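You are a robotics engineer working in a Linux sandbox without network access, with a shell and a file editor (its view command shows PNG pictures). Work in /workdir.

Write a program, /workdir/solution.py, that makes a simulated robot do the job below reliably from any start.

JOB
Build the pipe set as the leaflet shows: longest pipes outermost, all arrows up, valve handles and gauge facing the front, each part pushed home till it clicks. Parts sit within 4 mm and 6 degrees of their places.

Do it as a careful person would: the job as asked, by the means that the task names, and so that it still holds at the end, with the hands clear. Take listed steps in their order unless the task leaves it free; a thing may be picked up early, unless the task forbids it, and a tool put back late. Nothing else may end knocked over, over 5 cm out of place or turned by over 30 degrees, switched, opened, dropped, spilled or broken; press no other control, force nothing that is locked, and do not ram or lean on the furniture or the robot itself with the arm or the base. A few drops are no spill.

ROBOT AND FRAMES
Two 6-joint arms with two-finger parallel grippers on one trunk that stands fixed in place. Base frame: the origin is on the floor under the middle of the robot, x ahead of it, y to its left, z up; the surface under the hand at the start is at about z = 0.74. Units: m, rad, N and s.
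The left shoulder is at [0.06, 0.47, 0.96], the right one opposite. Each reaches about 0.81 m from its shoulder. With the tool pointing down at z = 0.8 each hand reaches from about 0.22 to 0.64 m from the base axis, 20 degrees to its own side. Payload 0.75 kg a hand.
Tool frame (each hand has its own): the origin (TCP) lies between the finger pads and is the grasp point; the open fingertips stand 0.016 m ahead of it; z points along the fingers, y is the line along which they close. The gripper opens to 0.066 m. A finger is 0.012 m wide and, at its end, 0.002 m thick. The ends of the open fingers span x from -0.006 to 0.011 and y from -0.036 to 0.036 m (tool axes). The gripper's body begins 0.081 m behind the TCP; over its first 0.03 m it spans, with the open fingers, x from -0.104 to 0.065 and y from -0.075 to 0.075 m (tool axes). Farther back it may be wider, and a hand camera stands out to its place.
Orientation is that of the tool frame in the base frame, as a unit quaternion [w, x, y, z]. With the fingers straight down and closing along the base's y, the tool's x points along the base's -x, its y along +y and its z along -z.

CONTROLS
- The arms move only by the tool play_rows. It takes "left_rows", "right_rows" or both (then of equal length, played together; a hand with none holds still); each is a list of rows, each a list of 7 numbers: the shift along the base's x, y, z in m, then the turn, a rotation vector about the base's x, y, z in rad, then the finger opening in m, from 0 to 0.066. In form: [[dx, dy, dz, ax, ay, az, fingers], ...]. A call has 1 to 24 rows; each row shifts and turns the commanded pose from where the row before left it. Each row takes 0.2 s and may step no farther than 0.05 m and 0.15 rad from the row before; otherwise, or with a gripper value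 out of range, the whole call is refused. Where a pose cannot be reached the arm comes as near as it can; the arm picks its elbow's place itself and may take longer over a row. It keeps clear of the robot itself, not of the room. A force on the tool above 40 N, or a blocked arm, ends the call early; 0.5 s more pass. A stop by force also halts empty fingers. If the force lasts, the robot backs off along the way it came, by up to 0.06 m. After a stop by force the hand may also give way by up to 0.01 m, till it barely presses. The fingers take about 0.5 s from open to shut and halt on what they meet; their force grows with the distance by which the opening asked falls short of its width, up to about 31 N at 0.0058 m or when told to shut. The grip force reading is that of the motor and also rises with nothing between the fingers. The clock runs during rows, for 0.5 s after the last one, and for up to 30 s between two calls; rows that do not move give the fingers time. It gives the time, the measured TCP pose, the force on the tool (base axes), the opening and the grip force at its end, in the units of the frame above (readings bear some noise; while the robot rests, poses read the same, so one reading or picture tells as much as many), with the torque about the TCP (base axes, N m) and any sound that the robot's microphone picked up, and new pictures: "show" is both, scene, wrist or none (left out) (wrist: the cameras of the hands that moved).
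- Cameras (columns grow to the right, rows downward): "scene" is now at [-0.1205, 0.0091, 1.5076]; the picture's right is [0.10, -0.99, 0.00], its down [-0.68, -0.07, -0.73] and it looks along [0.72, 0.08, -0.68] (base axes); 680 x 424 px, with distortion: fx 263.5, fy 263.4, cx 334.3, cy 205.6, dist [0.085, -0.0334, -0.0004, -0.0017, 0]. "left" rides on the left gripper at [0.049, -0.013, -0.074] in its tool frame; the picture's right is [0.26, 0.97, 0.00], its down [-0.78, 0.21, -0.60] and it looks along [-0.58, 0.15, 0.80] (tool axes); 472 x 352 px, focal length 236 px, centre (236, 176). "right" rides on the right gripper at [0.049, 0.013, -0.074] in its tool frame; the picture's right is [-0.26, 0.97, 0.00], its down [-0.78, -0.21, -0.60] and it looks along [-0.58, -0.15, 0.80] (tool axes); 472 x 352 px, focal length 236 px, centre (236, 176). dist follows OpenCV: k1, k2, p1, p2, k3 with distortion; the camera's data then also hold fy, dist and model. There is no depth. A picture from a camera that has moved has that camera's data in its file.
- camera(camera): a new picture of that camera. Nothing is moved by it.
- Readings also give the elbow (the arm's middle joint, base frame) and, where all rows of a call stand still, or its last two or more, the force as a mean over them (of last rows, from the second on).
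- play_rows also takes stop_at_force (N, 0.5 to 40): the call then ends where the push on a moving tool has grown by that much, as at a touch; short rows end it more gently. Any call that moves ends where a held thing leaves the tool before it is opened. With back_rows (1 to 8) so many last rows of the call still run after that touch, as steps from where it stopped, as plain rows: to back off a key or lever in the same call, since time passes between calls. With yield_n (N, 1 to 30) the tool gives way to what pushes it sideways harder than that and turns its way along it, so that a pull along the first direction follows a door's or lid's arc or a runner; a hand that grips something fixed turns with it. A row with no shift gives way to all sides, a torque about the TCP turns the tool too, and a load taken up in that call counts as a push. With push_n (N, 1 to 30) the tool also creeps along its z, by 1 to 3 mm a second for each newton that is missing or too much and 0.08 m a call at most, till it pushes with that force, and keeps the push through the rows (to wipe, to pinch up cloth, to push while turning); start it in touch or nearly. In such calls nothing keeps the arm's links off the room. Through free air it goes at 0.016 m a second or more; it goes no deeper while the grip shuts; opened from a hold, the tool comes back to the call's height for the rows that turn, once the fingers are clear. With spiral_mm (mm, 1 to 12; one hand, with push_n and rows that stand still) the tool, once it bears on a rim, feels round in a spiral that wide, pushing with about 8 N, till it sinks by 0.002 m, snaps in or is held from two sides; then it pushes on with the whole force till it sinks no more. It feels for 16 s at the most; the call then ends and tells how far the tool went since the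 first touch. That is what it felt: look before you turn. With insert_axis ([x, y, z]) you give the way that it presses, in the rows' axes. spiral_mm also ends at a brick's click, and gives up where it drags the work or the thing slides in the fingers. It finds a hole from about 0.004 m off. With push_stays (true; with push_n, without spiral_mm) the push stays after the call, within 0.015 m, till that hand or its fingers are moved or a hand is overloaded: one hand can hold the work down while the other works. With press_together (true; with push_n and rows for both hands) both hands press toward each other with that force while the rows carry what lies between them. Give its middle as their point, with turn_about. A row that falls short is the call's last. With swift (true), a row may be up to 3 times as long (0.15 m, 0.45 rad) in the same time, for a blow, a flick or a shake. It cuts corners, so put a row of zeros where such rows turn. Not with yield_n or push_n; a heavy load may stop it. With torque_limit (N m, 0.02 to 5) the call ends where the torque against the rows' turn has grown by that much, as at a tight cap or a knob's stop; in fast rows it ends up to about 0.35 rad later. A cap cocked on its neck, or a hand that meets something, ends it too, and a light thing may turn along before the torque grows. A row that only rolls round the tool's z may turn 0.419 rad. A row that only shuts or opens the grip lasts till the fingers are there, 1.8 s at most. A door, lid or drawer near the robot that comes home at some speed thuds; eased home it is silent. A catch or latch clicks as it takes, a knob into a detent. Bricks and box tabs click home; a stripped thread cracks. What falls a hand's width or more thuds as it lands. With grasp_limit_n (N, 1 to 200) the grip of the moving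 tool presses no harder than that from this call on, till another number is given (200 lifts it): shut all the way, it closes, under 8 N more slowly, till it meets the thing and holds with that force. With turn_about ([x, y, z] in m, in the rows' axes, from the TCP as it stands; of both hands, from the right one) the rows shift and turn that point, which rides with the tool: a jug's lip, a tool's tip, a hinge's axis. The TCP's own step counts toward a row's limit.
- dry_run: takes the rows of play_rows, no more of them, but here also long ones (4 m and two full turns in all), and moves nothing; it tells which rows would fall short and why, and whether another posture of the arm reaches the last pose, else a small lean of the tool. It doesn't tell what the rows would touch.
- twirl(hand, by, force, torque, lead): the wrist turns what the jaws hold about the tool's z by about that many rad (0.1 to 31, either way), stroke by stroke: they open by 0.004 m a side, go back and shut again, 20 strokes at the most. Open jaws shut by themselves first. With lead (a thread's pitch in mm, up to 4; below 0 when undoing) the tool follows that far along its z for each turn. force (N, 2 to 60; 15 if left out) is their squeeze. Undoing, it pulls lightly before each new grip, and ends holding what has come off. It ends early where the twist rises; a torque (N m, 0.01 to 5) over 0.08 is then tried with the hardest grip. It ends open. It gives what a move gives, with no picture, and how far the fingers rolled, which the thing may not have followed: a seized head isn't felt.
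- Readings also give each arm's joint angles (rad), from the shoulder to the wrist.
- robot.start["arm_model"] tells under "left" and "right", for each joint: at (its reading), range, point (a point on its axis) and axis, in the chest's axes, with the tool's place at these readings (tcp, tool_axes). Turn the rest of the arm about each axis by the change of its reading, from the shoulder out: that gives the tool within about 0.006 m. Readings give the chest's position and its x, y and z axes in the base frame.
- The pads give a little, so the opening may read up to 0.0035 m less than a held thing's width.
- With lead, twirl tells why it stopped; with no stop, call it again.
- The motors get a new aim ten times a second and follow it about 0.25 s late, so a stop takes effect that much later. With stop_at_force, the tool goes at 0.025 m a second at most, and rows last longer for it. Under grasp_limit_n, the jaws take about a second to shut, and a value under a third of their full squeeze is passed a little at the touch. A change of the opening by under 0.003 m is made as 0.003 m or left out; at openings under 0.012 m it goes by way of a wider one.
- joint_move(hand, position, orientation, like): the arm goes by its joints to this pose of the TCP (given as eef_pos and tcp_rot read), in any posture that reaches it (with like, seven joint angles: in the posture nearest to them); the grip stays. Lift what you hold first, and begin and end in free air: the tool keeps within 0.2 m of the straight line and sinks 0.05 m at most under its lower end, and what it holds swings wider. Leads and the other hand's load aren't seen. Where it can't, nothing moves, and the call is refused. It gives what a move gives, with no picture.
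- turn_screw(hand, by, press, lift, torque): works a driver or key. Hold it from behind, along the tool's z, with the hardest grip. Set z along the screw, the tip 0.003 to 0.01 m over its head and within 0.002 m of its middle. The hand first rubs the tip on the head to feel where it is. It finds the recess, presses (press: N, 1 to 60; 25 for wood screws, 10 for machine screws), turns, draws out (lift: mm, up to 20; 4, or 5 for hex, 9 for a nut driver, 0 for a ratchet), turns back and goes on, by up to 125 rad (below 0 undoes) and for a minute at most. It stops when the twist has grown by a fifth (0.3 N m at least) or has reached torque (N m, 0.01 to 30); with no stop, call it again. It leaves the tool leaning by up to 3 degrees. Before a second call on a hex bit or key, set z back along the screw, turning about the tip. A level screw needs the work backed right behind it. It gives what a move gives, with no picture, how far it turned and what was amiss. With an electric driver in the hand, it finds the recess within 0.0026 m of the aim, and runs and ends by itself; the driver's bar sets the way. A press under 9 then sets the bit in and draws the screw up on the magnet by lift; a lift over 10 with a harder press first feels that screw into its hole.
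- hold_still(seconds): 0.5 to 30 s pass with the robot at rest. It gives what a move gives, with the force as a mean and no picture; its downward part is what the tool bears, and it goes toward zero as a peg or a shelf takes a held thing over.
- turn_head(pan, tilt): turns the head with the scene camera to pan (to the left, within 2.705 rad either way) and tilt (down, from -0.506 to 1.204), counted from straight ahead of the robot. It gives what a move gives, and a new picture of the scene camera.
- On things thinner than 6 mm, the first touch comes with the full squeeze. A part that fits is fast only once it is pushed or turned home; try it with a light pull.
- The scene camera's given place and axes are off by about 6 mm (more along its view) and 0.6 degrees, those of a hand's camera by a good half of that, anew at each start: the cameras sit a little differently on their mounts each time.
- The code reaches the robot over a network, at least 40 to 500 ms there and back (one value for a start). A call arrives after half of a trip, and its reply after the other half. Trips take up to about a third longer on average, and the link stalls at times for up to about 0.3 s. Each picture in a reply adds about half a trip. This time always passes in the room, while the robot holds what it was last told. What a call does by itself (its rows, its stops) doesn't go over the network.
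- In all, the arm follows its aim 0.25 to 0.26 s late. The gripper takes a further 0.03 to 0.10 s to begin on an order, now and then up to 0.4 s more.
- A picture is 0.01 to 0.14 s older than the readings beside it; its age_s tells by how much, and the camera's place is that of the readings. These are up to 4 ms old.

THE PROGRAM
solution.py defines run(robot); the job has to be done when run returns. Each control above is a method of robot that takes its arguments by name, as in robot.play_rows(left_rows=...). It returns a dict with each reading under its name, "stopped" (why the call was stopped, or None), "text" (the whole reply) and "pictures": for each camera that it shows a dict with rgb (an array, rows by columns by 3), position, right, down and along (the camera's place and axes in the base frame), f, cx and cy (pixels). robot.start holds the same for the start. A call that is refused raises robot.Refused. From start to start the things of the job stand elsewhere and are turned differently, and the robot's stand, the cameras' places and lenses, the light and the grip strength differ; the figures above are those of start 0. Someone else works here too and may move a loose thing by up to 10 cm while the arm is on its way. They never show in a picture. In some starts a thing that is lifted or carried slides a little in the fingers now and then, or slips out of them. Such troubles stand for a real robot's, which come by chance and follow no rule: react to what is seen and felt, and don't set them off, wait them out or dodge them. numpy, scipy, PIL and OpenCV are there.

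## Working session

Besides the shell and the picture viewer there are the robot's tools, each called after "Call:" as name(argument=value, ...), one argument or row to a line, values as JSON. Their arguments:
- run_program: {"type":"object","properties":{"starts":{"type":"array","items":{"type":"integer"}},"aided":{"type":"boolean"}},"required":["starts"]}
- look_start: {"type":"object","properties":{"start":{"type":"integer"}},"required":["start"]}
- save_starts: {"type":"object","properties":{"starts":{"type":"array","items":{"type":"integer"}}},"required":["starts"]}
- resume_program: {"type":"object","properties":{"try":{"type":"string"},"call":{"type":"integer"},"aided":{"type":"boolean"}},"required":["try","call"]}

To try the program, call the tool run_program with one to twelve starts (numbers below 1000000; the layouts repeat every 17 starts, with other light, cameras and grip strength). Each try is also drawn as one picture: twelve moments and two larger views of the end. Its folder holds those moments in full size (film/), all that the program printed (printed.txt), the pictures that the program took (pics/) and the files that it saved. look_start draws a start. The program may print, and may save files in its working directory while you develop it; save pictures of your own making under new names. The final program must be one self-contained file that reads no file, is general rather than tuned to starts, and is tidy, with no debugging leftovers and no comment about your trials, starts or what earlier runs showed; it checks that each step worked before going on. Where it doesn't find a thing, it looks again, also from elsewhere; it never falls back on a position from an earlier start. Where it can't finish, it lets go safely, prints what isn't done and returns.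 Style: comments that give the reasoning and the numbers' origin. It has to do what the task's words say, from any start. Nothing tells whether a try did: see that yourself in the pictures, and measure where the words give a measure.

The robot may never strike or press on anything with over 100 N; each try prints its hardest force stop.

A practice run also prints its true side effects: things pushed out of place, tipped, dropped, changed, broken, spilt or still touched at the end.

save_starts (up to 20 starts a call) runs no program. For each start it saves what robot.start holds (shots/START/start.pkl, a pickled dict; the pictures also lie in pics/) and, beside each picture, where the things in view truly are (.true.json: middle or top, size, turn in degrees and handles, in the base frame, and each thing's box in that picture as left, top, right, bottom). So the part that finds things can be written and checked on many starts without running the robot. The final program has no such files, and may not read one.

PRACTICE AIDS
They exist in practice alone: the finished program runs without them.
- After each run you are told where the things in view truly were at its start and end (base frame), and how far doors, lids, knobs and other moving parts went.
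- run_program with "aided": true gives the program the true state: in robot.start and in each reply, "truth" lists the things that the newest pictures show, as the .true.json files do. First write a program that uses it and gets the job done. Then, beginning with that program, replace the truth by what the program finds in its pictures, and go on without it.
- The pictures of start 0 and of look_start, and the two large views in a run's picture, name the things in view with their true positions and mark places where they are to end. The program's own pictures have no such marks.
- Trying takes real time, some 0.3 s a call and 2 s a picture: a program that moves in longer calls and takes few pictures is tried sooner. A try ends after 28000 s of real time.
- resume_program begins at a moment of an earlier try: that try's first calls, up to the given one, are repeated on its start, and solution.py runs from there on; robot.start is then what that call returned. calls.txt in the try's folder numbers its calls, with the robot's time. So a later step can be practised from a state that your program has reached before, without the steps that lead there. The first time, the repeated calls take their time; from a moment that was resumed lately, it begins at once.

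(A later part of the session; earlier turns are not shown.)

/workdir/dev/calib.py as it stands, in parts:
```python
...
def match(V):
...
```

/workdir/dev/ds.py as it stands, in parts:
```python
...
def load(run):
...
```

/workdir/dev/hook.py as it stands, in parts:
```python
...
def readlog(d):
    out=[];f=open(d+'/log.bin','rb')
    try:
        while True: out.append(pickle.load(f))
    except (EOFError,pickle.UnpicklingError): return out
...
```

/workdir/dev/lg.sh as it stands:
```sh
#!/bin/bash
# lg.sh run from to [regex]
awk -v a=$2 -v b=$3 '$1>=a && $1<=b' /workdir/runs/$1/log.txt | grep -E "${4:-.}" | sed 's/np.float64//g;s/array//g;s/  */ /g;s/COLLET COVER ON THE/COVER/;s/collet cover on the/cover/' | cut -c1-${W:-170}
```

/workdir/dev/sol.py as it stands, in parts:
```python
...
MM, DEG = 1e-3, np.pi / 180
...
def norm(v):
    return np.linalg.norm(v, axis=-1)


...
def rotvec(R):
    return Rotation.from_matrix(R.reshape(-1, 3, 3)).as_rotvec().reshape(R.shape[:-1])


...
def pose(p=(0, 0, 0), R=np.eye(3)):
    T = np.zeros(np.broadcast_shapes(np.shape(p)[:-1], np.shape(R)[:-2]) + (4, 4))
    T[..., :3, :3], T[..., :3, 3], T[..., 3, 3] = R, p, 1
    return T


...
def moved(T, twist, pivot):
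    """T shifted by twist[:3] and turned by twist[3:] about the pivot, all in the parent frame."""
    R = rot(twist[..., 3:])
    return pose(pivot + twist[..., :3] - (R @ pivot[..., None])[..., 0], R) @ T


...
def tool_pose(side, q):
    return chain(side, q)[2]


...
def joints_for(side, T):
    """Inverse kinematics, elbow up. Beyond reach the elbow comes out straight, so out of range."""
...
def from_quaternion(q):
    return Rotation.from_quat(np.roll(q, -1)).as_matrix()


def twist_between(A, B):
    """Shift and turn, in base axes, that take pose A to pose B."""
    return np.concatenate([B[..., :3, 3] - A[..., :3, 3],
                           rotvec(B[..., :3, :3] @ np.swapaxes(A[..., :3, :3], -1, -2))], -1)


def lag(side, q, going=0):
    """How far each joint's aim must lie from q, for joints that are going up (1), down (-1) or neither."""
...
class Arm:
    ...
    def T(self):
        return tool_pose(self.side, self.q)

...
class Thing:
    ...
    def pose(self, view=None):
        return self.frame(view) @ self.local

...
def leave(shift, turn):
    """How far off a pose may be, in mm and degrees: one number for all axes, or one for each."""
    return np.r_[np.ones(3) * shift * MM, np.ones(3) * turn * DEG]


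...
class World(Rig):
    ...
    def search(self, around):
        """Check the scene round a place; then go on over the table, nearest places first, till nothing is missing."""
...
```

```bash
cd /workdir/dev; python3 - <<'E'
import hook,numpy as np,re
np.set_printoptions(precision=3,suppress=True,linewidth=200)
for s,calls in((23,[164]),(20,[724,783]),(26,[383,389,929])):
    L=hook.readlog(f'../runs/019_start{s}')
    for c in calls:
        x=L[c];r=x[3]
        print(s,c,[l[:420] for l in r['text'].split('\n') if not re.match(r'(time_s|left_|right_|chest|head|truth)',l)][:4],{k:v for k,v in r.items() if not re.match(r'(time_s|left_|right_|chest|head|truth|text|pic)',k)})
E
grep -n "TROUBLE stopped" ../runs/019_start26/log.txt | cut -c1-600; W=150 ./lg.sh 019_start26 377 430 | head -30
```

```text
23 164 ["right hand out of reach, approached as far as the arm can: row 19 (row 19: the arm would meet the robot's body; short by 0.002 m and 0.052 rad)", "right joints allow a turn about the tool's z of: [1.396, 0.0]"] {'stopped': None, 'right hand out of reach, approached as far as the arm can': "row 19 (row 19: the arm would meet the robot's body; short by 0.002 m and 0.052 rad)", "right joints allow a turn about the tool's z of": [1.396, 0.0]}
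20 724 ['left hand out of reach, approached as far as the arm can: row 1 (row 1: the arm would meet the other arm; short by 0.007 m and 0.017 rad)', "left joints allow a turn about the tool's z of: [5.76, -0.175]"] {'stopped': None, 'left hand out of reach, approached as far as the arm can': 'row 1 (row 1: the arm would meet the other arm; short by 0.007 m and 0.017 rad)', "left joints allow a turn about the tool's z of": [5.76, -0.175]}
20 783 ['left hand out of reach, approached as far as the arm can: row 13 (row 13: the arm is stretched; short by 0.007 m and 0.0 rad)', "left joints allow a turn about the tool's z of: [0.873, -5.061]"] {'stopped': None, 'left hand out of reach, approached as far as the arm can': 'row 13 (row 13: the arm is stretched; short by 0.007 m and 0.0 rad)', "left joints allow a turn about the tool's z of": [0.873, -5.061]}
26 383 ["right hand out of reach, approached as far as the arm can: row 5 (row 5: the arm would meet the robot's body; short by 0.007 m and 0.105 rad)", "right joints allow a turn about the tool's z of: [0.0, -1.396]"] {'stopped': None, 'right hand out of reach, approached as far as the arm can': "row 5 (row 5: the arm would meet the robot's body; short by 0.007 m and 0.105 rad)", "right joints allow a turn about the tool's z of": [0.0, -1.396]}
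26 389 ["right joints allow a turn about the tool's z of: [2.094, -4.014]", 'the right upper arm leant on something, up to 53 N', 'hardest press of base, trunk or arm so far: 50 N', 'stops so far: 1, the hardest at 40 N'] {'stopped': 'stopped in row 22 (right hand): the force on the tool passed its limit at 40 N (the readings are from after the stop); the commanded pose is now the measured one', "right joints allow a turn about the tool's z of": [2.094, -4.014], 'the right upper arm leant on something, up to 53 N': '', 'hardest press of base, trunk or arm so far': '50 N', 'stops so far': '1, the hardest at 40 N', 'stopped in row 22 (right hand)': 'the force on the tool passed its limit at 40 N (the readings are from after the stop); the commanded pose is now the measured one'}
26 929 ['right hand out of reach, approached as far as the arm can: row 5 (row 5: the arm is stretched; short by 0.013 m and 0.07 rad)', "right joints allow a turn about the tool's z of: [4.189, -1.745]", 'hardest press of base, trunk or arm so far: 50 N', 'stops so far: 1, the hardest at 40 N'] {'stopped': None, 'right hand out of reach, approached as far as the arm can': 'row 5 (row 5: the arm is stretched; short by 0.013 m and 0.07 rad)', "right joints allow a turn about the tool's z of": [4.189, -1.745], 'hardest press of base, trunk or arm so far': '50 N', 'stops so far': '1, the hardest at 40 N'}
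324: 389 1084s TROUBLE stopped in row 22 (right hand): the force on the tool passed its limit at 40 N (the readings are from after the stop); the commanded pose is now the measured one
 377 1034s measure (([ 0.5, 0.5, -0. , -0.5, -0.1, 3.5]), 0.6) (([ 0.2, 0.1, 0. , -0.2, 0.1, 0.1]), 0.11) (([-0.4, 0.4, 0.5, 0.2, -0. , 0.1]), 0.69)
 377 1034s support board [655. 991.] 0.66
 377 1034s check [ 0.3 0.2 -0. -0.5 -0.1 3.5]
 383 1062s TROUBLE a row fell short
 389 1084s TROUBLE stopped in row 22 (right hand): the force on the tool passed its limit at 40 N (the readings are from after the stop); the commande
 397 1109s search 0 3 []
 397 1109s found []
 402 1128s support blue service valve [181. 314.] 0.58
 402 1128s way round blue service valve 591.51 
 402 1128s inspect 2 [0.6 0.8 0.3] [-0.4 0.7 1.8]
 402 1128s BLUE SERVICE VALVE pick right 1.71 pitch 30 at [ 0. 0. 58.] q [ 0.7 0. 2.7 -1.1 0.5 2.2]
 405 1140s refit [ 1. -2. -1.3] [ 0.6 -1.1 -0.7] [87. 86. 78. 82. 81. 86. 83.] [147. 182.]
 405 1140s support blue service valve [147. 182.] 0.8
 410 1150s at [ 0.7 -0.9 0.4 -0.9 0.4 1.5] [-3.6 -3.9 -0.3]
 411 1151s width 27.8 29.6 31.5
 413 1154s refit [-1.1 -0.4 -0.4] [ 0.2 0.9 -0.7] [ 97. -25. 13. 66. 91. 93. 78.] [195. 292.]
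 413 1154s BLUE SERVICE VALVE seat right 0.55 pitch 31 at [-0.5 -0.9 57.2] q [ 0.7 0.7 1.1 0.4 0.9 -0.7]
 415 1166s watch 0.87
 417 1172s refit [-0.1 -0.1 1.4] [-0.2 1.2 0.1] [91. 8. 82. 71. 76. 68. 70.] [188. 291.]
 417 1172s measure (([ 0.2, 0. , -0.4, 0.2, -0.3, 0.2]), 0.57) (([-0.3, -0. , -0.3, -0.2, -0. , -0. ]), 0.57) (([-0.2, 0.7, -0.3, -0.2, 0.1, -0.3]), 0
 417 1172s support board [558. 777.] 0.72
 417 1172s refit [-0. 0. 0.] [-0. 0. -0.1] [107. 1. 96. 88. 100. 95. 57.] [252. 427.]
 417 1172s support blue service valve [252. 427.] 0.59
 417 1172s way round blue service valve 4874.44 
 417 1172s miss [ 9.4 4.6 37.3 1.7 2.3 -1.2]
 419 1177s measure (([ 0.5, 0.2, -1.4, 0.3, 1.2, 0. ]), 0.56) (([-0. , -0.2, -0.2, -0.1, 0.2, -0. ]), 0.66) (([-0.3, 0.2, 0.7, 0. , 0.1, 0. ]), 0.75)
 419 1177s support board [582. 799.] 0.73
 419 1177s miss [ 7.2 4.4 27.2 1.1 1.9 -1.4]
 421 1181s measure (([ 0.1, 0.1, -0.3, 0.1, -0.1, 0.1]), 0.57) (([ 0. , -0. , -0.1, -0.1, -0.1, 0. ]), 0.66) (([-0.1, -0.5, 0.1, -0. , 0. , 0. ]), 0.7
 421 1181s support board [558. 784.] 0.71
```

```bash
cd /workdir/dev; cat > t32.py <<'E'
"""short rows: does the commanded pose go on from the nominal one?"""
from rp import *
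import glob,re
np.set_printoptions(precision=2)
for d in sorted(glob.glob('/workdir/runs/01[6-9]*')):
    if not os.path.exists(d+'/log.bin'): continue
    L=hook.readlog(d)
    for k,x in enumerate(L):
        m=re.search(r'(left|right) hand out of reach.*',x[3].get('text',''))
        if 'leant' in x[3].get('text',''): print(d[-11:],x[0],re.search('.*leant.*',x[3]['text'])[0])
        if not m or x[1]!='play_rows': continue
        s=m[1];P=lambda r:pose(r[s+'_eef_pos'],from_quaternion(r[s+'_tcp_rot']));T=P(L[k-1][3]);rows=np.array(x[2][s+'_rows']);Ts=[]
        for r in rows: T=moved(T,r[:6],T[:3,3]);Ts.append(T)
        n=int(re.search(r'row (\d+)',m[0])[1]);e=np.array([norm(twist_between(t,P(x[3]))*[1,1,1,.1,.1,.1]) for t in Ts])
        print(d[-11:],x[0],s,'rows',len(rows),m[0].split('can: ')[1][:110],'| nearest row',e.argmin()+1,'off',twist_between(Ts[e.argmin()],P(x[3]))/leave(1,1),'\n     q',joints_for(s,Ts[n-1]),'tcp',Ts[n-1][:3,3],'t',round(x[3]['time_s']-L[k-1][3]['time_s'],1))
E
python3 t32.py
```

```text
019_start20 724 left rows 3 row 1 (row 1: the arm would meet the other arm; short by 0.007 m and 0.017 rad) | nearest row 1 off [ 2.22 -0.51 11.4  -0.36 -1.11 -0.5 ] 
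     q [-1.02  0.85  0.69  0.74  1.26 -2.74] tcp [ 0.5  -0.    0.98] t 1.0
019_start20 783 left rows 16 row 13 (row 13: the arm is stretched; short by 0.007 m and 0.0 rad) | nearest row 12 off [ 0.2  -2.81 -0.5  -0.37  2.07 -0.67] 
     q [-0.88  0.81  0.44  0.33  1.55  2.08] tcp [0.5  0.04 1.04] t 3.5
019_start23 164 right rows 23 row 19 (row 19: the arm would meet the robot's body; short by 0.002 m and 0.052 rad) | nearest row 18 off [-2.65 -1.35  0.98  0.11  0.39  2.41] 
     q [ 0.3  -0.86  2.73  0.13  1.14 -1.02] tcp [ 0.17 -0.41  0.92] t 4.6
019_start26 383 right rows 17 row 5 (row 5: the arm would meet the robot's body; short by 0.007 m and 0.105 rad) | nearest row 4 off [-1.05  0.06 -0.01 -0.24  0.04 -0.02] 
     q [ 0.26 -0.23  2.57  0.36  1.37 -0.43] tcp [ 0.14 -0.38  0.9 ] t 1.9
019_start26 389 the right upper arm leant on something, up to 53 N
019_start26 390 the right upper arm leant on something, up to 16 N
019_start26 929 right rows 22 row 5 (row 5: the arm is stretched; short by 0.013 m and 0.07 rad) | nearest row 4 off [0.85 2.7  3.1  0.83 0.27 1.24] 
     q [ 0.63  0.61  0.39 -0.32  1.29 -1.23] tcp [ 0.59 -0.15  1.21] t 1.9
```

```bash
cd /workdir; ls runs/019_start26/film runs/019_start26 | head -30; python3 - <<'E'
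import sys;sys.path.insert(0,'dev')
import hook,numpy as np
L=hook.readlog('runs/019_start26')
for c in (383,384,385,386,387,388,389,390,391): r=L[c][3];print(c,list(L[c][2]),r['right_joint angles'],r['right_elbow'],r['right_eef_pos'],r['left_eef_pos'],r['left_elbow'])
print(L[0][3]['arm_model']['right'])
E
```

```text
runs/019_start26:
calls.txt
ck0.pkl
ck111.pkl
ck125.pkl
ck140.pkl
ck167.pkl
ck173.pkl
ck197.pkl
ck214.pkl
ck230.pkl
ck244.pkl
ck25.pkl
ck258.pkl
ck273.pkl
ck287.pkl
ck294.pkl
ck308.pkl
ck325.pkl
ck341.pkl
ck35.pkl
ck356.pkl
ck377.pkl
ck383.pkl
ck389.pkl
ck413.pkl
ck42.pkl
ck428.pkl
ck454.pkl
ck472.pkl
383 ['right_rows'] [0.206, -0.23, 0.0, 2.569, 0.41, 1.374, -0.552] [0.05, -0.4721, 1.2661] [0.1504, -0.3714, 0.9008] [0.3319, 0.3734, 1.0422] [-0.0001, 0.4911, 1.259]
384 ['right_rows'] [0.157, -0.312, 0.0, 2.36, 0.15, 1.114, -1.89] [0.0251, -0.476, 1.264] [0.2812, -0.4082, 0.9284] [0.3318, 0.3735, 1.0421] [-0.0001, 0.4911, 1.259]
385 ['right_rows', 'show'] [0.157, -0.312, 0.0, 2.358, 0.15, 1.114, -1.89] [0.0251, -0.476, 1.264] [0.2814, -0.4082, 0.9286] [0.3318, 0.3735, 1.0421] [-0.0001, 0.4911, 1.259]
386 ['right_rows'] [0.522, -0.066, 0.0, 2.164, -0.099, 1.239, 0.572] [0.0941, -0.45, 1.263] [0.2951, -0.3569, 0.917] [0.3318, 0.3736, 1.0421] [-0.0001, 0.4911, 1.259]
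387 ['right_rows'] [0.812, 0.171, 0.0, 1.967, -0.283, 1.398, 2.702] [0.1359, -0.3901, 1.245] [0.2998, -0.2974, 0.9066] [0.3317, 0.3737, 1.0421] [-0.0001, 0.4911, 1.259]
388 ['right_rows', 'show'] [0.812, 0.171, 0.0, 1.965, -0.284, 1.4, 2.702] [0.1359, -0.3901, 1.245] [0.2999, -0.2972, 0.9066] [0.3317, 0.3737, 1.0421] [-0.0001, 0.4911, 1.259]
389 ['right_rows'] [1.079, -0.599, 0.0, 2.573, -0.33, 1.241, 0.92] [0.0029, -0.576, 1.2412] [0.1828, -0.3707, 0.9336] [0.3319, 0.3737, 1.0422] [-0.001, 0.4911, 1.2591]
390 ['right_rows'] [0.579, -0.379, 0.0, 2.403, -0.065, 1.011, 1.07] [0.013, -0.5007, 1.2611] [0.2626, -0.3504, 0.9311] [0.3319, 0.3738, 1.0421] [-0.001, 0.4911, 1.2591]
391 ['right_rows', 'show'] [0.579, -0.379, 0.0, 2.403, -0.065, 1.011, 1.07] [0.013, -0.5007, 1.2611] [0.2629, -0.3503, 0.9314] [0.3319, 0.3738, 1.0421] [-0.001, 0.4911, 1.2591]
{'at': [0.90059, 0.26459, 0.0, 1.41895, 0.00017, 1.48004, 0.89483], 'range': [[-3.05433, 3.05433], [-1.81514, 1.22173], [0.0, 0.0], [0.03491, 3.10669], [-3.05433, 3.05433], [-1.8326, 2.19911], [-3.05433, 3.05433]], 'point': [[0.06, -0.47, -0.0481], [0.06, -0.47, 0.0], [0.06, -0.47, 0.0], [0.1444, -0.3635, 0.274], [0.2678, -0.2077, 0.2515], [0.3296, -0.1298, 0.2402], [0.3281, -0.1316, 0.1355]], 'axis': [[0.0, 0.0, 1.0], [-0.7837, 0.6211, 0.0], [0.0, 0.0, 0.0], [-0.7837, 0.6211, 0.0], [0.6171, 0.7788, -0.1125], [-0.7837, 0.6211, 0.0001], [-0.0137, -0.0171, -0.9998]], 'slides': [False, False, False, False, False, False, False], 'tcp': [0.3269, -0.1333, 0.0405], 'tool_axes': [[-0.9999, -0.0048, 0.013], [-0.0051, 0.9998, -0.017], [-0.0129, -0.0171, -0.9998]]}
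```

```bash
cd /workdir; ls runs/019_start26/film runs/019_start26/*.png; tail -12 runs/019_start26/printed.txt | cut -c1-250
```

```text
runs/019_start26/film.png

runs/019_start26/film:
00_0s.png
01_53s.png
02_150s.png
03_245s.png
04_383s.png
05_598s.png
06_972s.png
07_1200s.png
08_1483s.png
09_1834s.png
10_2263s.png
11_2719s.png
Looking again: the blue service valve caught on the rim.
Looking again: the blue service valve caught on the rim.
Looking again: the fingers missed the blue service valve.
Looking again: the blue service valve caught on the rim.
Looking again: the check valve caught on the rim.
Looking again: the check valve caught on the rim.
Looking again: the check valve caught on the rim.
Looking again: the check valve caught on the rim.
Looking again: the check valve is not where it was.
Looking again: a row fell short.
16 of 16 parts have clicked home.
END calls 976 sim 2719 cpu 287 real 3342 MB 203
```

View /workdir/runs/019_start26/film.png

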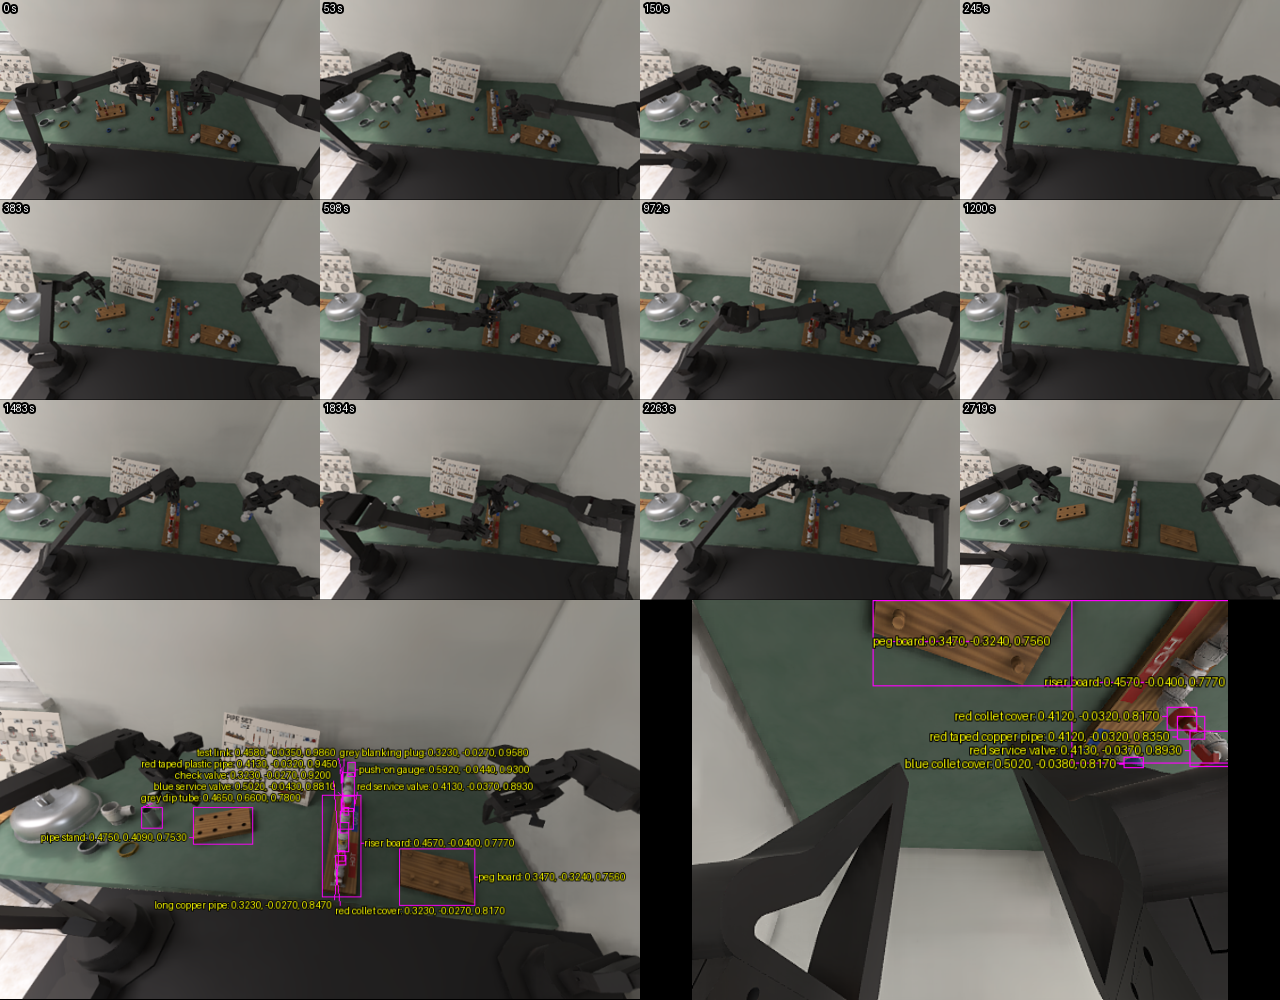

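```bash
cd /workdir/dev; python3 - <<'E'
import pickle,glob,numpy as np,os
for d in sorted(glob.glob('../runs/01[7-9]*')):
    f=d+'/ck25.pkl'
    if not os.path.exists(f): continue
    S=pickle.load(open(f,'rb'));P=S['w']['strange'];T=P[P[:,2]>1.12]
    g=lambda m,k,s: (s*T[m,k]).min().round(2) if m.any() else None
    lo=np.array([l[:3,3] for l,p,c in S['things'] if l is not None])
    print(d[-7:],int(d.split('start')[1])%17,'left',g((T[:,0]<.55)&(T[:,1]>0),1,1),'right',g((T[:,0]<.55)&(T[:,1]<0),1,-1),'front',g(abs(T[:,1])<.45,0,1),'things y',lo[:,1].min().round(2),lo[:,1].max().round(2),'x',lo[:,0].min().round(2),lo[:,0].max().round(2))
E
cat s/p9_grips.py
```

```text
_start0 0 left None right 0.62 front 0.7 things y -0.43 0.48 x 0.33 0.63
_start0 0 left None right 0.62 front 0.7 things y -0.43 0.48 x 0.33 0.63
_start1 1 left 0.24 right 0.62 front 0.53 things y -0.44 0.43 x 0.2 0.52
start13 13 left None right 0.66 front 0.7 things y -0.46 0.34 x 0.28 0.62
start14 14 left None right 0.67 front 0.65 things y -0.51 0.42 x 0.28 0.6
_start3 3 left 0.7 right 0.62 front 0.64 things y -0.43 0.49 x 0.3 0.61
_start4 4 left 0.7 right 0.61 front 0.68 things y -0.43 0.47 x 0.28 0.56
_start5 5 left None right 0.67 front 0.71 things y -0.51 0.43 x 0.28 0.6
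_start8 8 left None right 0.62 front 0.57 things y -0.46 0.45 x 0.26 0.58
start19 2 left 0.7 right 0.62 front 0.62 things y -0.41 0.45 x 0.27 0.56
start20 3 left 0.7 right 0.62 front 0.65 things y -0.48 0.49 x 0.3 0.61
start23 6 left 0.72 right 0.67 front 0.6 things y -0.5 0.39 x 0.22 0.51
start24 7 left None right 0.62 front 0.65 things y -0.46 0.44 x 0.29 0.53
start25 8 left 0.71 right 0.62 front 0.57 things y -0.46 0.45 x 0.26 0.58
start26 9 left None right 0.62 front 0.62 things y -0.38 0.49 x 0.29 0.61
start27 10 left None right 0.62 front 0.68 things y -0.43 0.4 x 0.3 0.6
start28 11 left None right 0.62 front 0.66 things y -0.48 0.45 x 0.26 0.58
start29 12 left 0.7 right 0.62 front 0.7 things y -0.44 0.48 x 0.29 0.53
start32 15 left None right 0.62 front 0.62 things y -0.42 0.46 x 0.27 0.6
# ----------------------------------------------------------------------------------------------
# Planning how to hold a part. Where no grip serves both to pick it up and to put it in, it is
# passed to the other hand or set down on the table on the way.
# ----------------------------------------------------------------------------------------------

PAD_X = 3 * MM      # the middle of the pads lies this far from the TCP, towards the camera
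STAND_OFF = 0.045   # the fingers come and go in a straight line over this distance
LIFT = 0.035        # clears the pipe stand's holes, which are 21 mm deep
HOVER = 0.015       # the first gap between a part and what it goes in
LEAST_ROOM = 2.5 * MM
SET_DOWN_COST, PASSING_COST = 4, 3.5  # a poor grip costs about 1, a tight fit for the hand about as much
TURNS = np.arange(24) * 15 * DEG


@dataclass
class Grips:
    """Tool poses in a part's frame. Those in one row are the same but for the part's symmetry."""
    T: np.ndarray
    width: np.ndarray
    opening: np.ndarray
    cost: np.ndarray


@dataclass(eq=False)
class Part(Thing):
    sites: list = ()            # to grip: (middle, lines along which the fingers may close, width, cost), in mm
    base: Thing = None          # what it goes in or on
    seat: np.ndarray = None     # its pose there, in that thing's frame
    travel: float = DEPTH * MM  # from the first touch to home
    off: np.ndarray = None      # how far from home it was seen after it had clicked and been let go

    def variants(self, T):
        """Tool poses in the part's frame that come to the same as T."""
        return T[..., None, :, :] if self.front else pose(R=spin(2, TURNS)) @ T[..., None, :, :]

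    @cached_property
    def grips(self):
        return self.find_grips(TURNS, (4, 11))

    @cached_property
    def fine_grips(self):
        return self.find_grips(spread(2 * np.pi, 6 * DEG), (5, 10, 13))

    def find_grips(self, pitches, depths):
        """All grips in which only the pads touch it, each with the least opening that gets the fingers on and off.

        A depth tells how far ahead of the TCP the site lies; the nearer to the fingertips, the less sure the hold.
        """
        T, rows = [], []
        for (middle, lines, width, cost), depth in itertools.product(self.sites, depths):
            R = np.vstack([along(line) @ spin(0, np.pi / 2) @ spin(1, pitches) for line in lines])
            T.append(pose(np.array(middle) * MM, R) @ pose((-PAD_X, 0, -depth * MM)))
            rows += [(width * MM, cost + ((depth - 4) / 9) ** 2)] * len(R)
        T, (width, cost), tree = np.vstack(T), np.transpose(rows), tree_of(self.shape.points)
        if not self.front:
            T = pose(R=spin(2, RNG.uniform(0, TURNS[1], len(T)))) @ T  # so that their variants fill each other's gaps
        # The fingers must be clear all the way as they shut, of a valve's handle for one.
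        unsolved = np.all([room_among(tree, hand_balls(T, width + 2 * gap), 5 * MM) > min(gap, 3 * MM) - 0.7 * MM
                           for gap in np.array([0, 2, 4, 6.5, 9]) * MM], 0)
        opening = np.zeros(len(T))
        for wider in np.array([13, 21, 30]) * MM:
            tried, room = np.minimum(width + wider, WIDE), np.where(unsolved, 5 * MM, -1)
            for back in np.linspace(0, STAND_OFF, 4):
                room = room_among(tree, hand_balls(T @ pose(-back * Z), tried), room)
            opening[room > 4 * MM], unsolved = tried[room > 4 * MM], unsolved & (room <= 4 * MM)
        return Grips(*(x[opening > 0] for x in (self.variants(T), width, opening, cost)))


def awkwardness(q, T):
    """The cost of working in a posture: near a joint's limit, or with the camera not looking from below."""
    return np.where(leeway(q) > 0.08, 2 * np.exp(-leeway(q).clip(0) / 0.14) + 0.6 * abs(T[..., 2, 0] + 0.7), np.inf)


def tightness(space, T, width, opening, rise):
    """The cost of coming to each tool pose with open fingers and of rising from it with the part, or the reverse."""
    cost, q = np.zeros(len(T)), joints_for(space.arm.side, T)
    room = np.full(len(T), 12 * MM)
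    stages = [(T @ pose(-back * Z), opening, 0) for back in np.linspace(0, STAND_OFF, 4)]
    # Shut on the part, the fingers are bound to be near what it sits in.
    stages += [(pose(up[:, None] * Z) @ T, width, 2 * MM) for up in np.linspace(0, rise, 4)]
    for stage, fingers, allowed in stages:
        Q = joints_for(space.arm.side, stage)
        cost[(leeway(Q) < 0.03) | (abs(Q - q).max(1) > 0.9)] = np.inf
        left = (room > LEAST_ROOM) & (cost == 0)
        if left.any():
            room[left] = np.minimum(room[left], space.room(Q[left], fingers[left]) + allowed)
    return np.where(room > LEAST_ROOM, cost + 2.5 * np.exp(-room.clip(0) / (4 * MM)), np.inf)


def meeting(spaces, giver, grip, width, opening, offers):
    """A place in the air where one hand, with that grip, can pass a part to the other.

    The offers are grips (with their costs) from which the taker can put it in. Gives the cost,
    the part's pose, and the taker's grip, width and opening.
    """
    arms = [spaces[giver].arm, spaces[1 - giver].arm]
    backs = pose(-np.linspace(0, STAND_OFF, 4)[:, None] * Z)
    swept = tree_of(np.vstack([apply(grip, hand_skin(width)), *apply(grip @ backs, hand_skin(opening))]))
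    G, (wide, shut, cost) = offers.T.reshape(-1, 4, 4), np.repeat([offers.opening, offers.width, offers.cost], offers.T.shape[1], 1)
    room = room_among(swept, hand_balls(G, shut), 15 * MM)
    for back in backs:
        room = room_among(swept, hand_balls(G @ back, wide), room)
    cost = np.where(room > 6 * MM, cost + 2 * np.exp(-room.clip(0) / (6 * MM)), np.inf)
    for k in np.argsort(cost + RNG.uniform(0, 0.3, len(cost)))[:min(4, np.isfinite(cost).sum())]:
        n, side = 1500, np.sign(SHOULDER[arms[0].side][1])
        R = tool_axes(-side * RNG.uniform(0, 2, n), RNG.uniform(0, 1.9, n)) @ spin(2, RNG.uniform(-np.pi, np.pi, n))
        places = pose(RNG.uniform((0.26, -0.15, 0.9), (0.5, 0.15, 1.12), (n, 3)), R) @ inv(grip)
        Q = np.array([joints_for(arm.side, places[:, None] @ g @ backs[[0, -1]]) for arm, g in zip(arms, (grip, G[k]))])
        ease = np.where(abs(Q[:, :, 0] - Q[:, :, 1]).max((0, 2)) < 0.6, leeway(Q).min((0, 2)), 0)
        for i in np.argsort(-np.minimum(ease, 0.45) + 0.2 * places[:, 2, 3])[:12]:
            links = [tree_of(arm_skin(arm.side, q[i, 0], WIDE)[-2 * len(LINK_SKIN):]) for arm, q in zip(arms, Q)]
            if ease[i] > 0.12 and all(
                    min(space.room(q[i], WIDE, enough=0.04).min(), tree.query(arm_skin(space.arm.side, q[i, 0], WIDE)[::9])[0].min())
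                    > 0.03 for space, q, tree in zip((spaces[giver], spaces[1 - giver]), Q, links[::-1])):
                return cost[k] + PASSING_COST, places[i], G[k], shut[k], wide[k]
    return (np.inf,)


def cheapest(legs, resting, holding):
    """The least costs of having the part at each rest and in each grip, by putting it down and taking it up."""
    for _ in range(3):
        holding = np.minimum(holding, (resting[:, None, None] + legs).min(0))
        resting = np.r_[resting[:2], np.minimum(resting, (holding + legs).min((1, 2)) + SET_DOWN_COST)[2:]]
    return resting, holding


@dataclass
class Move:
    """What to do next: the arm is to pick, seat, set down or take over the part, which is then at that pose."""
    kind: str
    arm: Arm
    place: np.ndarray
    grip: np.ndarray
    width: float
    opening: float
    cost: float
    rise: float = 0


class Planner:
    """Finds the cheapest way of a part to its seat.

    The rests are its pose now, its seat, and places on the table; the rises tell how high it is
    lifted from each. cost[rest, arm, grip, variant] starts as a hopeful guess, and the room round
    the hand is checked only where that promises most. Daring adds chance, so that a way that
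    has failed is not taken for ever.
    """

    def __init__(self, spaces, part, rests, rises, daring=0):
        self.spaces, self.arms, self.rests, self.rises = spaces, [space.arm for space in spaces], rests, rises
        self.grips = part.fine_grips if spaces[0].brush else part.grips
        self.holder = part.parent if part.parent in self.arms else None
        if self.holder:
            as_held = (part.variants(inv(part.local)), self.holder.width + 2 * MM, self.holder.release, 0)
            self.grips = Grips(*(np.concatenate([old, [new]]) for old, new in zip(vars(self.grips).values(), as_held)))
        self.cost = np.full((len(rests), 2, *self.grips.T.shape[:2]), np.inf)
        for rest, cost in zip(rests, self.cost):
            T = rest @ self.grips.T
            above = apply(T, HAND_CORNERS)[..., 2].min(-1) > TABLE_Z - 0.01
            for a, arm in enumerate(self.arms):
                cost[a][above] = awkwardness(joints_for(arm.side, T[above]), T[above])
        self.cost += (self.grips.cost + daring * RNG.exponential(size=(2, len(self.grips.T))))[..., None] / 2
        # At the seat, the hand's own camera should see what the part goes in, a little below one side of its foot.
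        foot = part.shape.points[part.shape.points[:, 2] < MM]
        mouths = foot[[foot[:, 0].argmin(), foot[:, 0].argmax()]] - 0.025 * Z
        for a, arm in enumerate(self.arms):
            cameras, blind = (self.grips.T @ arm.camera()).reshape(-1, 4, 4), True
            for mouth in mouths:
                hidden = cast(mouth, unit(cameras[:, :3, 3] - mouth), [(part.shape.solids, np.eye(4))])[2] >= 0
                spot = apply(inv(cameras), mouth)
                blind &= hidden | (abs(spot[:, :2]) > (0.9, 0.68) * spot[:, 2:]).any(1)
            self.cost[1, a] += 1.5 * blind.reshape(self.grips.T.shape[:2])
        self.checked = np.isinf(self.cost)

    def check(self, promise):
        """Add the tightness to the entries with the best promise among those not yet checked."""
        promise = np.where(self.checked, np.inf, promise).ravel()
        some = np.argpartition(promise, 200)[:200]
        r, a, k, s = np.unravel_index(some[np.isfinite(promise[some])], self.cost.shape)
        for n in set(a):
            i = r[a == n], n, k[a == n], s[a == n]
            self.cost[i] += tightness(self.spaces[n], self.rests[i[0]] @ self.grips.T[i[2:]],
                                      self.grips.width[i[2]], self.grips.opening[i[2]], self.rises[i[0]])
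            self.checked[i] = True

    def picking_cost(self):
        """The cost of the best grip where the part is now."""
        only = np.where(np.arange(len(self.rests)) == 0, 0, np.inf)[:, None, None, None]
        while not self.checked[0].flat[self.cost[0].argmin()]:
            self.check(self.cost + only)
        return self.cost[0].min()

    def offers(self, a):
        """The best grips with which that arm can seat the part."""
        only = np.full(self.cost.shape[:2] + (1, 1), np.inf)
        only[1, a] = 0
        for _ in range(3):
            self.check(self.cost + only)
        cost = np.where(self.checked[1, a], self.cost[1, a], np.inf).min(1) + self.grips.cost / 2
        k = np.argsort(cost)[:600 // self.grips.T.shape[1]]
        return Grips(self.grips.T[k], self.grips.width[k], self.grips.opening[k], cost[k])

    def best_move(self, aside=False):
        """The first move of the cheapest way to the seat, or aside to any of the other rests."""
        grips, nowhere = self.grips, np.full(len(self.rests), np.inf)
        start, goal, holding = nowhere.copy(), nowhere.copy(), np.full(self.cost.shape[1:3], np.inf)
        goal[np.s_[2:] if aside else 1] = 0
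        if self.holder:
            holding[self.arms.index(self.holder), -1] = 0
        else:
            start[0] = 0
        # What it takes to finish from each grip by way of the other hand; a guess till a meeting is planned.
        offers, meetings, passing = [] if aside else [self.offers(1), self.offers(0)], {}, np.full_like(holding, np.inf)
        for a, offer in enumerate(offers):
            passing[a] = PASSING_COST + offer.cost.min() + 1.5
        for _ in range(200):
            guess = self.cost + 0.5 * ~self.checked
            to_rest, to_grip = cheapest(guess.min(-1), start, holding)
            from_rest, from_grip = cheapest(guess.min(-1), goal, passing)
            taking = guess + (to_rest[:, None, None] + from_grip)[..., None]
            putting = guess + (to_grip + from_rest[:, None, None])[..., None]
            total, through = (to_grip + from_grip).min(), np.minimum(taking, putting)
            a, k = np.unravel_index((to_grip + passing).argmin(), passing.shape)
            if np.isinf(total):
                break
            if (through[~self.checked] < total + 1e-6).any():
                self.check(through)
            elif (to_grip + passing)[a, k] < total + 1e-6 and (a, k) not in meetings:
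                meetings[a, k] = meeting(self.spaces, a, grips.T[k, 0], grips.width[k], grips.opening[k], offers[a])
                passing[a, k] = meetings[a, k][0]
            else:
                break
        if self.holder:
            a, k = self.arms.index(self.holder), len(grips.T) - 1
            ways = np.where(self.checked[:, a, k], putting[:, a, k], np.inf)
            if meetings.get((a, k), [np.inf])[0] < ways.min():
                return Move("take_over", self.arms[1 - a], *meetings[a, k][1:], meetings[a, k][0])
            r, s = np.unravel_index(ways.argmin(), ways.shape)
        else:
            r, ways = 0, np.where(self.checked[0], taking[0], np.inf)
            a, k, s = np.unravel_index(ways.argmin(), ways.shape)
        return Move(("pick", "seat", "set_down")[min(r, 2)], self.arms[a], self.rests[r],
                    grips.T[k, s], grips.width[k], grips.opening[k], ways.min(), self.rises[r])
```

```bash
cd /workdir/dev; cat > t33.py <<'E'
from rp import *
import re
np.set_printoptions(precision=1)
for st,s,cs in((23,'right',(164,)),(20,'left',(724,783)),(26,'right',(383,389,929))):
    L=hook.readlog(f'/workdir/runs/019_start{st}');P=lambda r:pose(r[s+'_eef_pos'],from_quaternion(r[s+'_tcp_rot']));T=None
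    for x in L:
        if x[1]=='joint_move' and x[2]['hand']==s: T=pose(x[2]['position'],from_quaternion(x[2]['orientation']))
        if x[1]!='play_rows' or s+'_rows' not in x[2]: continue
        rows=np.array(x[2][s+'_rows']);m=re.search(r'(?:can: |stopped in )row (\d+)',x[3]['text'])
        for r in rows[:int(m[1]) if m else 99]: T=moved(T,r[:6],T[:3,3])
        if any(-2<x[0]-c<7 for c in cs) and (np.abs(rows[:,:6]).max()>0):
            q=joints_for(s,P(x[3]));E=tool_pose(s,q+lag(s,q));print(st,x[0],'SHORT'*bool(m),'est-nominal: shift',(E[:3,3]-T[:3,3])*1000,'turn(tool)',rotvec(T[:3,:3].T@E[:3,:3])/DEG)
        if m and x[3]['stopped']: T=P(x[3])
E
python3 t33.py
```

```text
23 164 SHORT est-nominal: shift [0.5 3.6 1.8] turn(tool) [0.4 0.7 3. ]
23 165  est-nominal: shift [-3.9  2.8 -2.3] turn(tool) [-0.1  0.8  3. ]
23 167  est-nominal: shift [-2.3 -0.  -0.3] turn(tool) [-0.1  0.7  2.9]
23 168  est-nominal: shift [-1.1 -0.7  1.3] turn(tool) [0.2 1.  2.8]
23 170  est-nominal: shift [1.  3.7 0.3] turn(tool) [0.3 0.8 3.7]
20 723  est-nominal: shift [15.9  0.4 64. ] turn(tool) [ 6.5  2.6 -2.6]
20 724 SHORT est-nominal: shift [18.1 -0.1 75.4] turn(tool) [ 7.6  3.2 -2.5]
20 725  est-nominal: shift [-0.1 -2.1 15.5] turn(tool) [ 1.1  0.5 -0.2]
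20 726  est-nominal: shift [ 4.8 -2.3 11.5] turn(tool) [0.9 0.2 0. ]
20 729  est-nominal: shift [ 5.5 -0.5 11.3] turn(tool) [ 0.9  0.5 -0.2]
20 782  est-nominal: shift [ 0.3 -1.2 12.8] turn(tool) [ 0.7 -0.1 -0.5]
20 783 SHORT est-nominal: shift [-3.6  0.1 17.2] turn(tool) [ 0.4  0.3 -0.4]
20 784  est-nominal: shift [ 0.7 -1.7  9.4] turn(tool) [1.2 0.8 0.6]
20 785  est-nominal: shift [-0.4 -0.9 13.2] turn(tool) [0.8 0.5 0.4]
20 787  est-nominal: shift [ 0.5  1.4 12.5] turn(tool) [ 1.1  0.4 -0.1]
20 789  est-nominal: shift [ 1.8  1.4 15.3] turn(tool) [1.1 0.1 0.2]
26 382  est-nominal: shift [ 4.  -0.3  1.4] turn(tool) [ 0.2 -0.4 -0.2]
26 383 SHORT est-nominal: shift [10.   4.   2.9] turn(tool) [-3.5 -3.5 -3.6]
26 384  est-nominal: shift [ 3.6  4.1 -1.1] turn(tool) [-4.3 -3.  -3. ]
26 386  est-nominal: shift [5.3 2.2 2.1] turn(tool) [-3.8 -3.1 -3.7]
26 387  est-nominal: shift [7.  1.  3.6] turn(tool) [-3.4 -2.6 -3.5]
26 389 SHORT est-nominal: shift [16.2  2.5 -8.2] turn(tool) [2.  3.2 5.5]
26 390  est-nominal: shift [2.1 6.1 8.8] turn(tool) [-1.1 -1.6  1.3]
26 392  est-nominal: shift [1.1 9.  8.9] turn(tool) [-1.3 -1.4  2.2]
26 393  est-nominal: shift [ 0.7  9.6 10. ] turn(tool) [-1.4 -1.3  2.2]
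26 395  est-nominal: shift [ 1.8  5.8 10.7] turn(tool) [-1.3 -1.8  1.9]
26 928  est-nominal: shift [ 6.3  5.8 -2.7] turn(tool) [-2.3 -0.6  2.6]
26 929 SHORT est-nominal: shift [  9.    7.9 -11.4] turn(tool) [-3.2 -1.   6.5]
26 930  est-nominal: shift [ 6.5  9.3 -3.6] turn(tool) [-2.3 -1.4  5.7]
```

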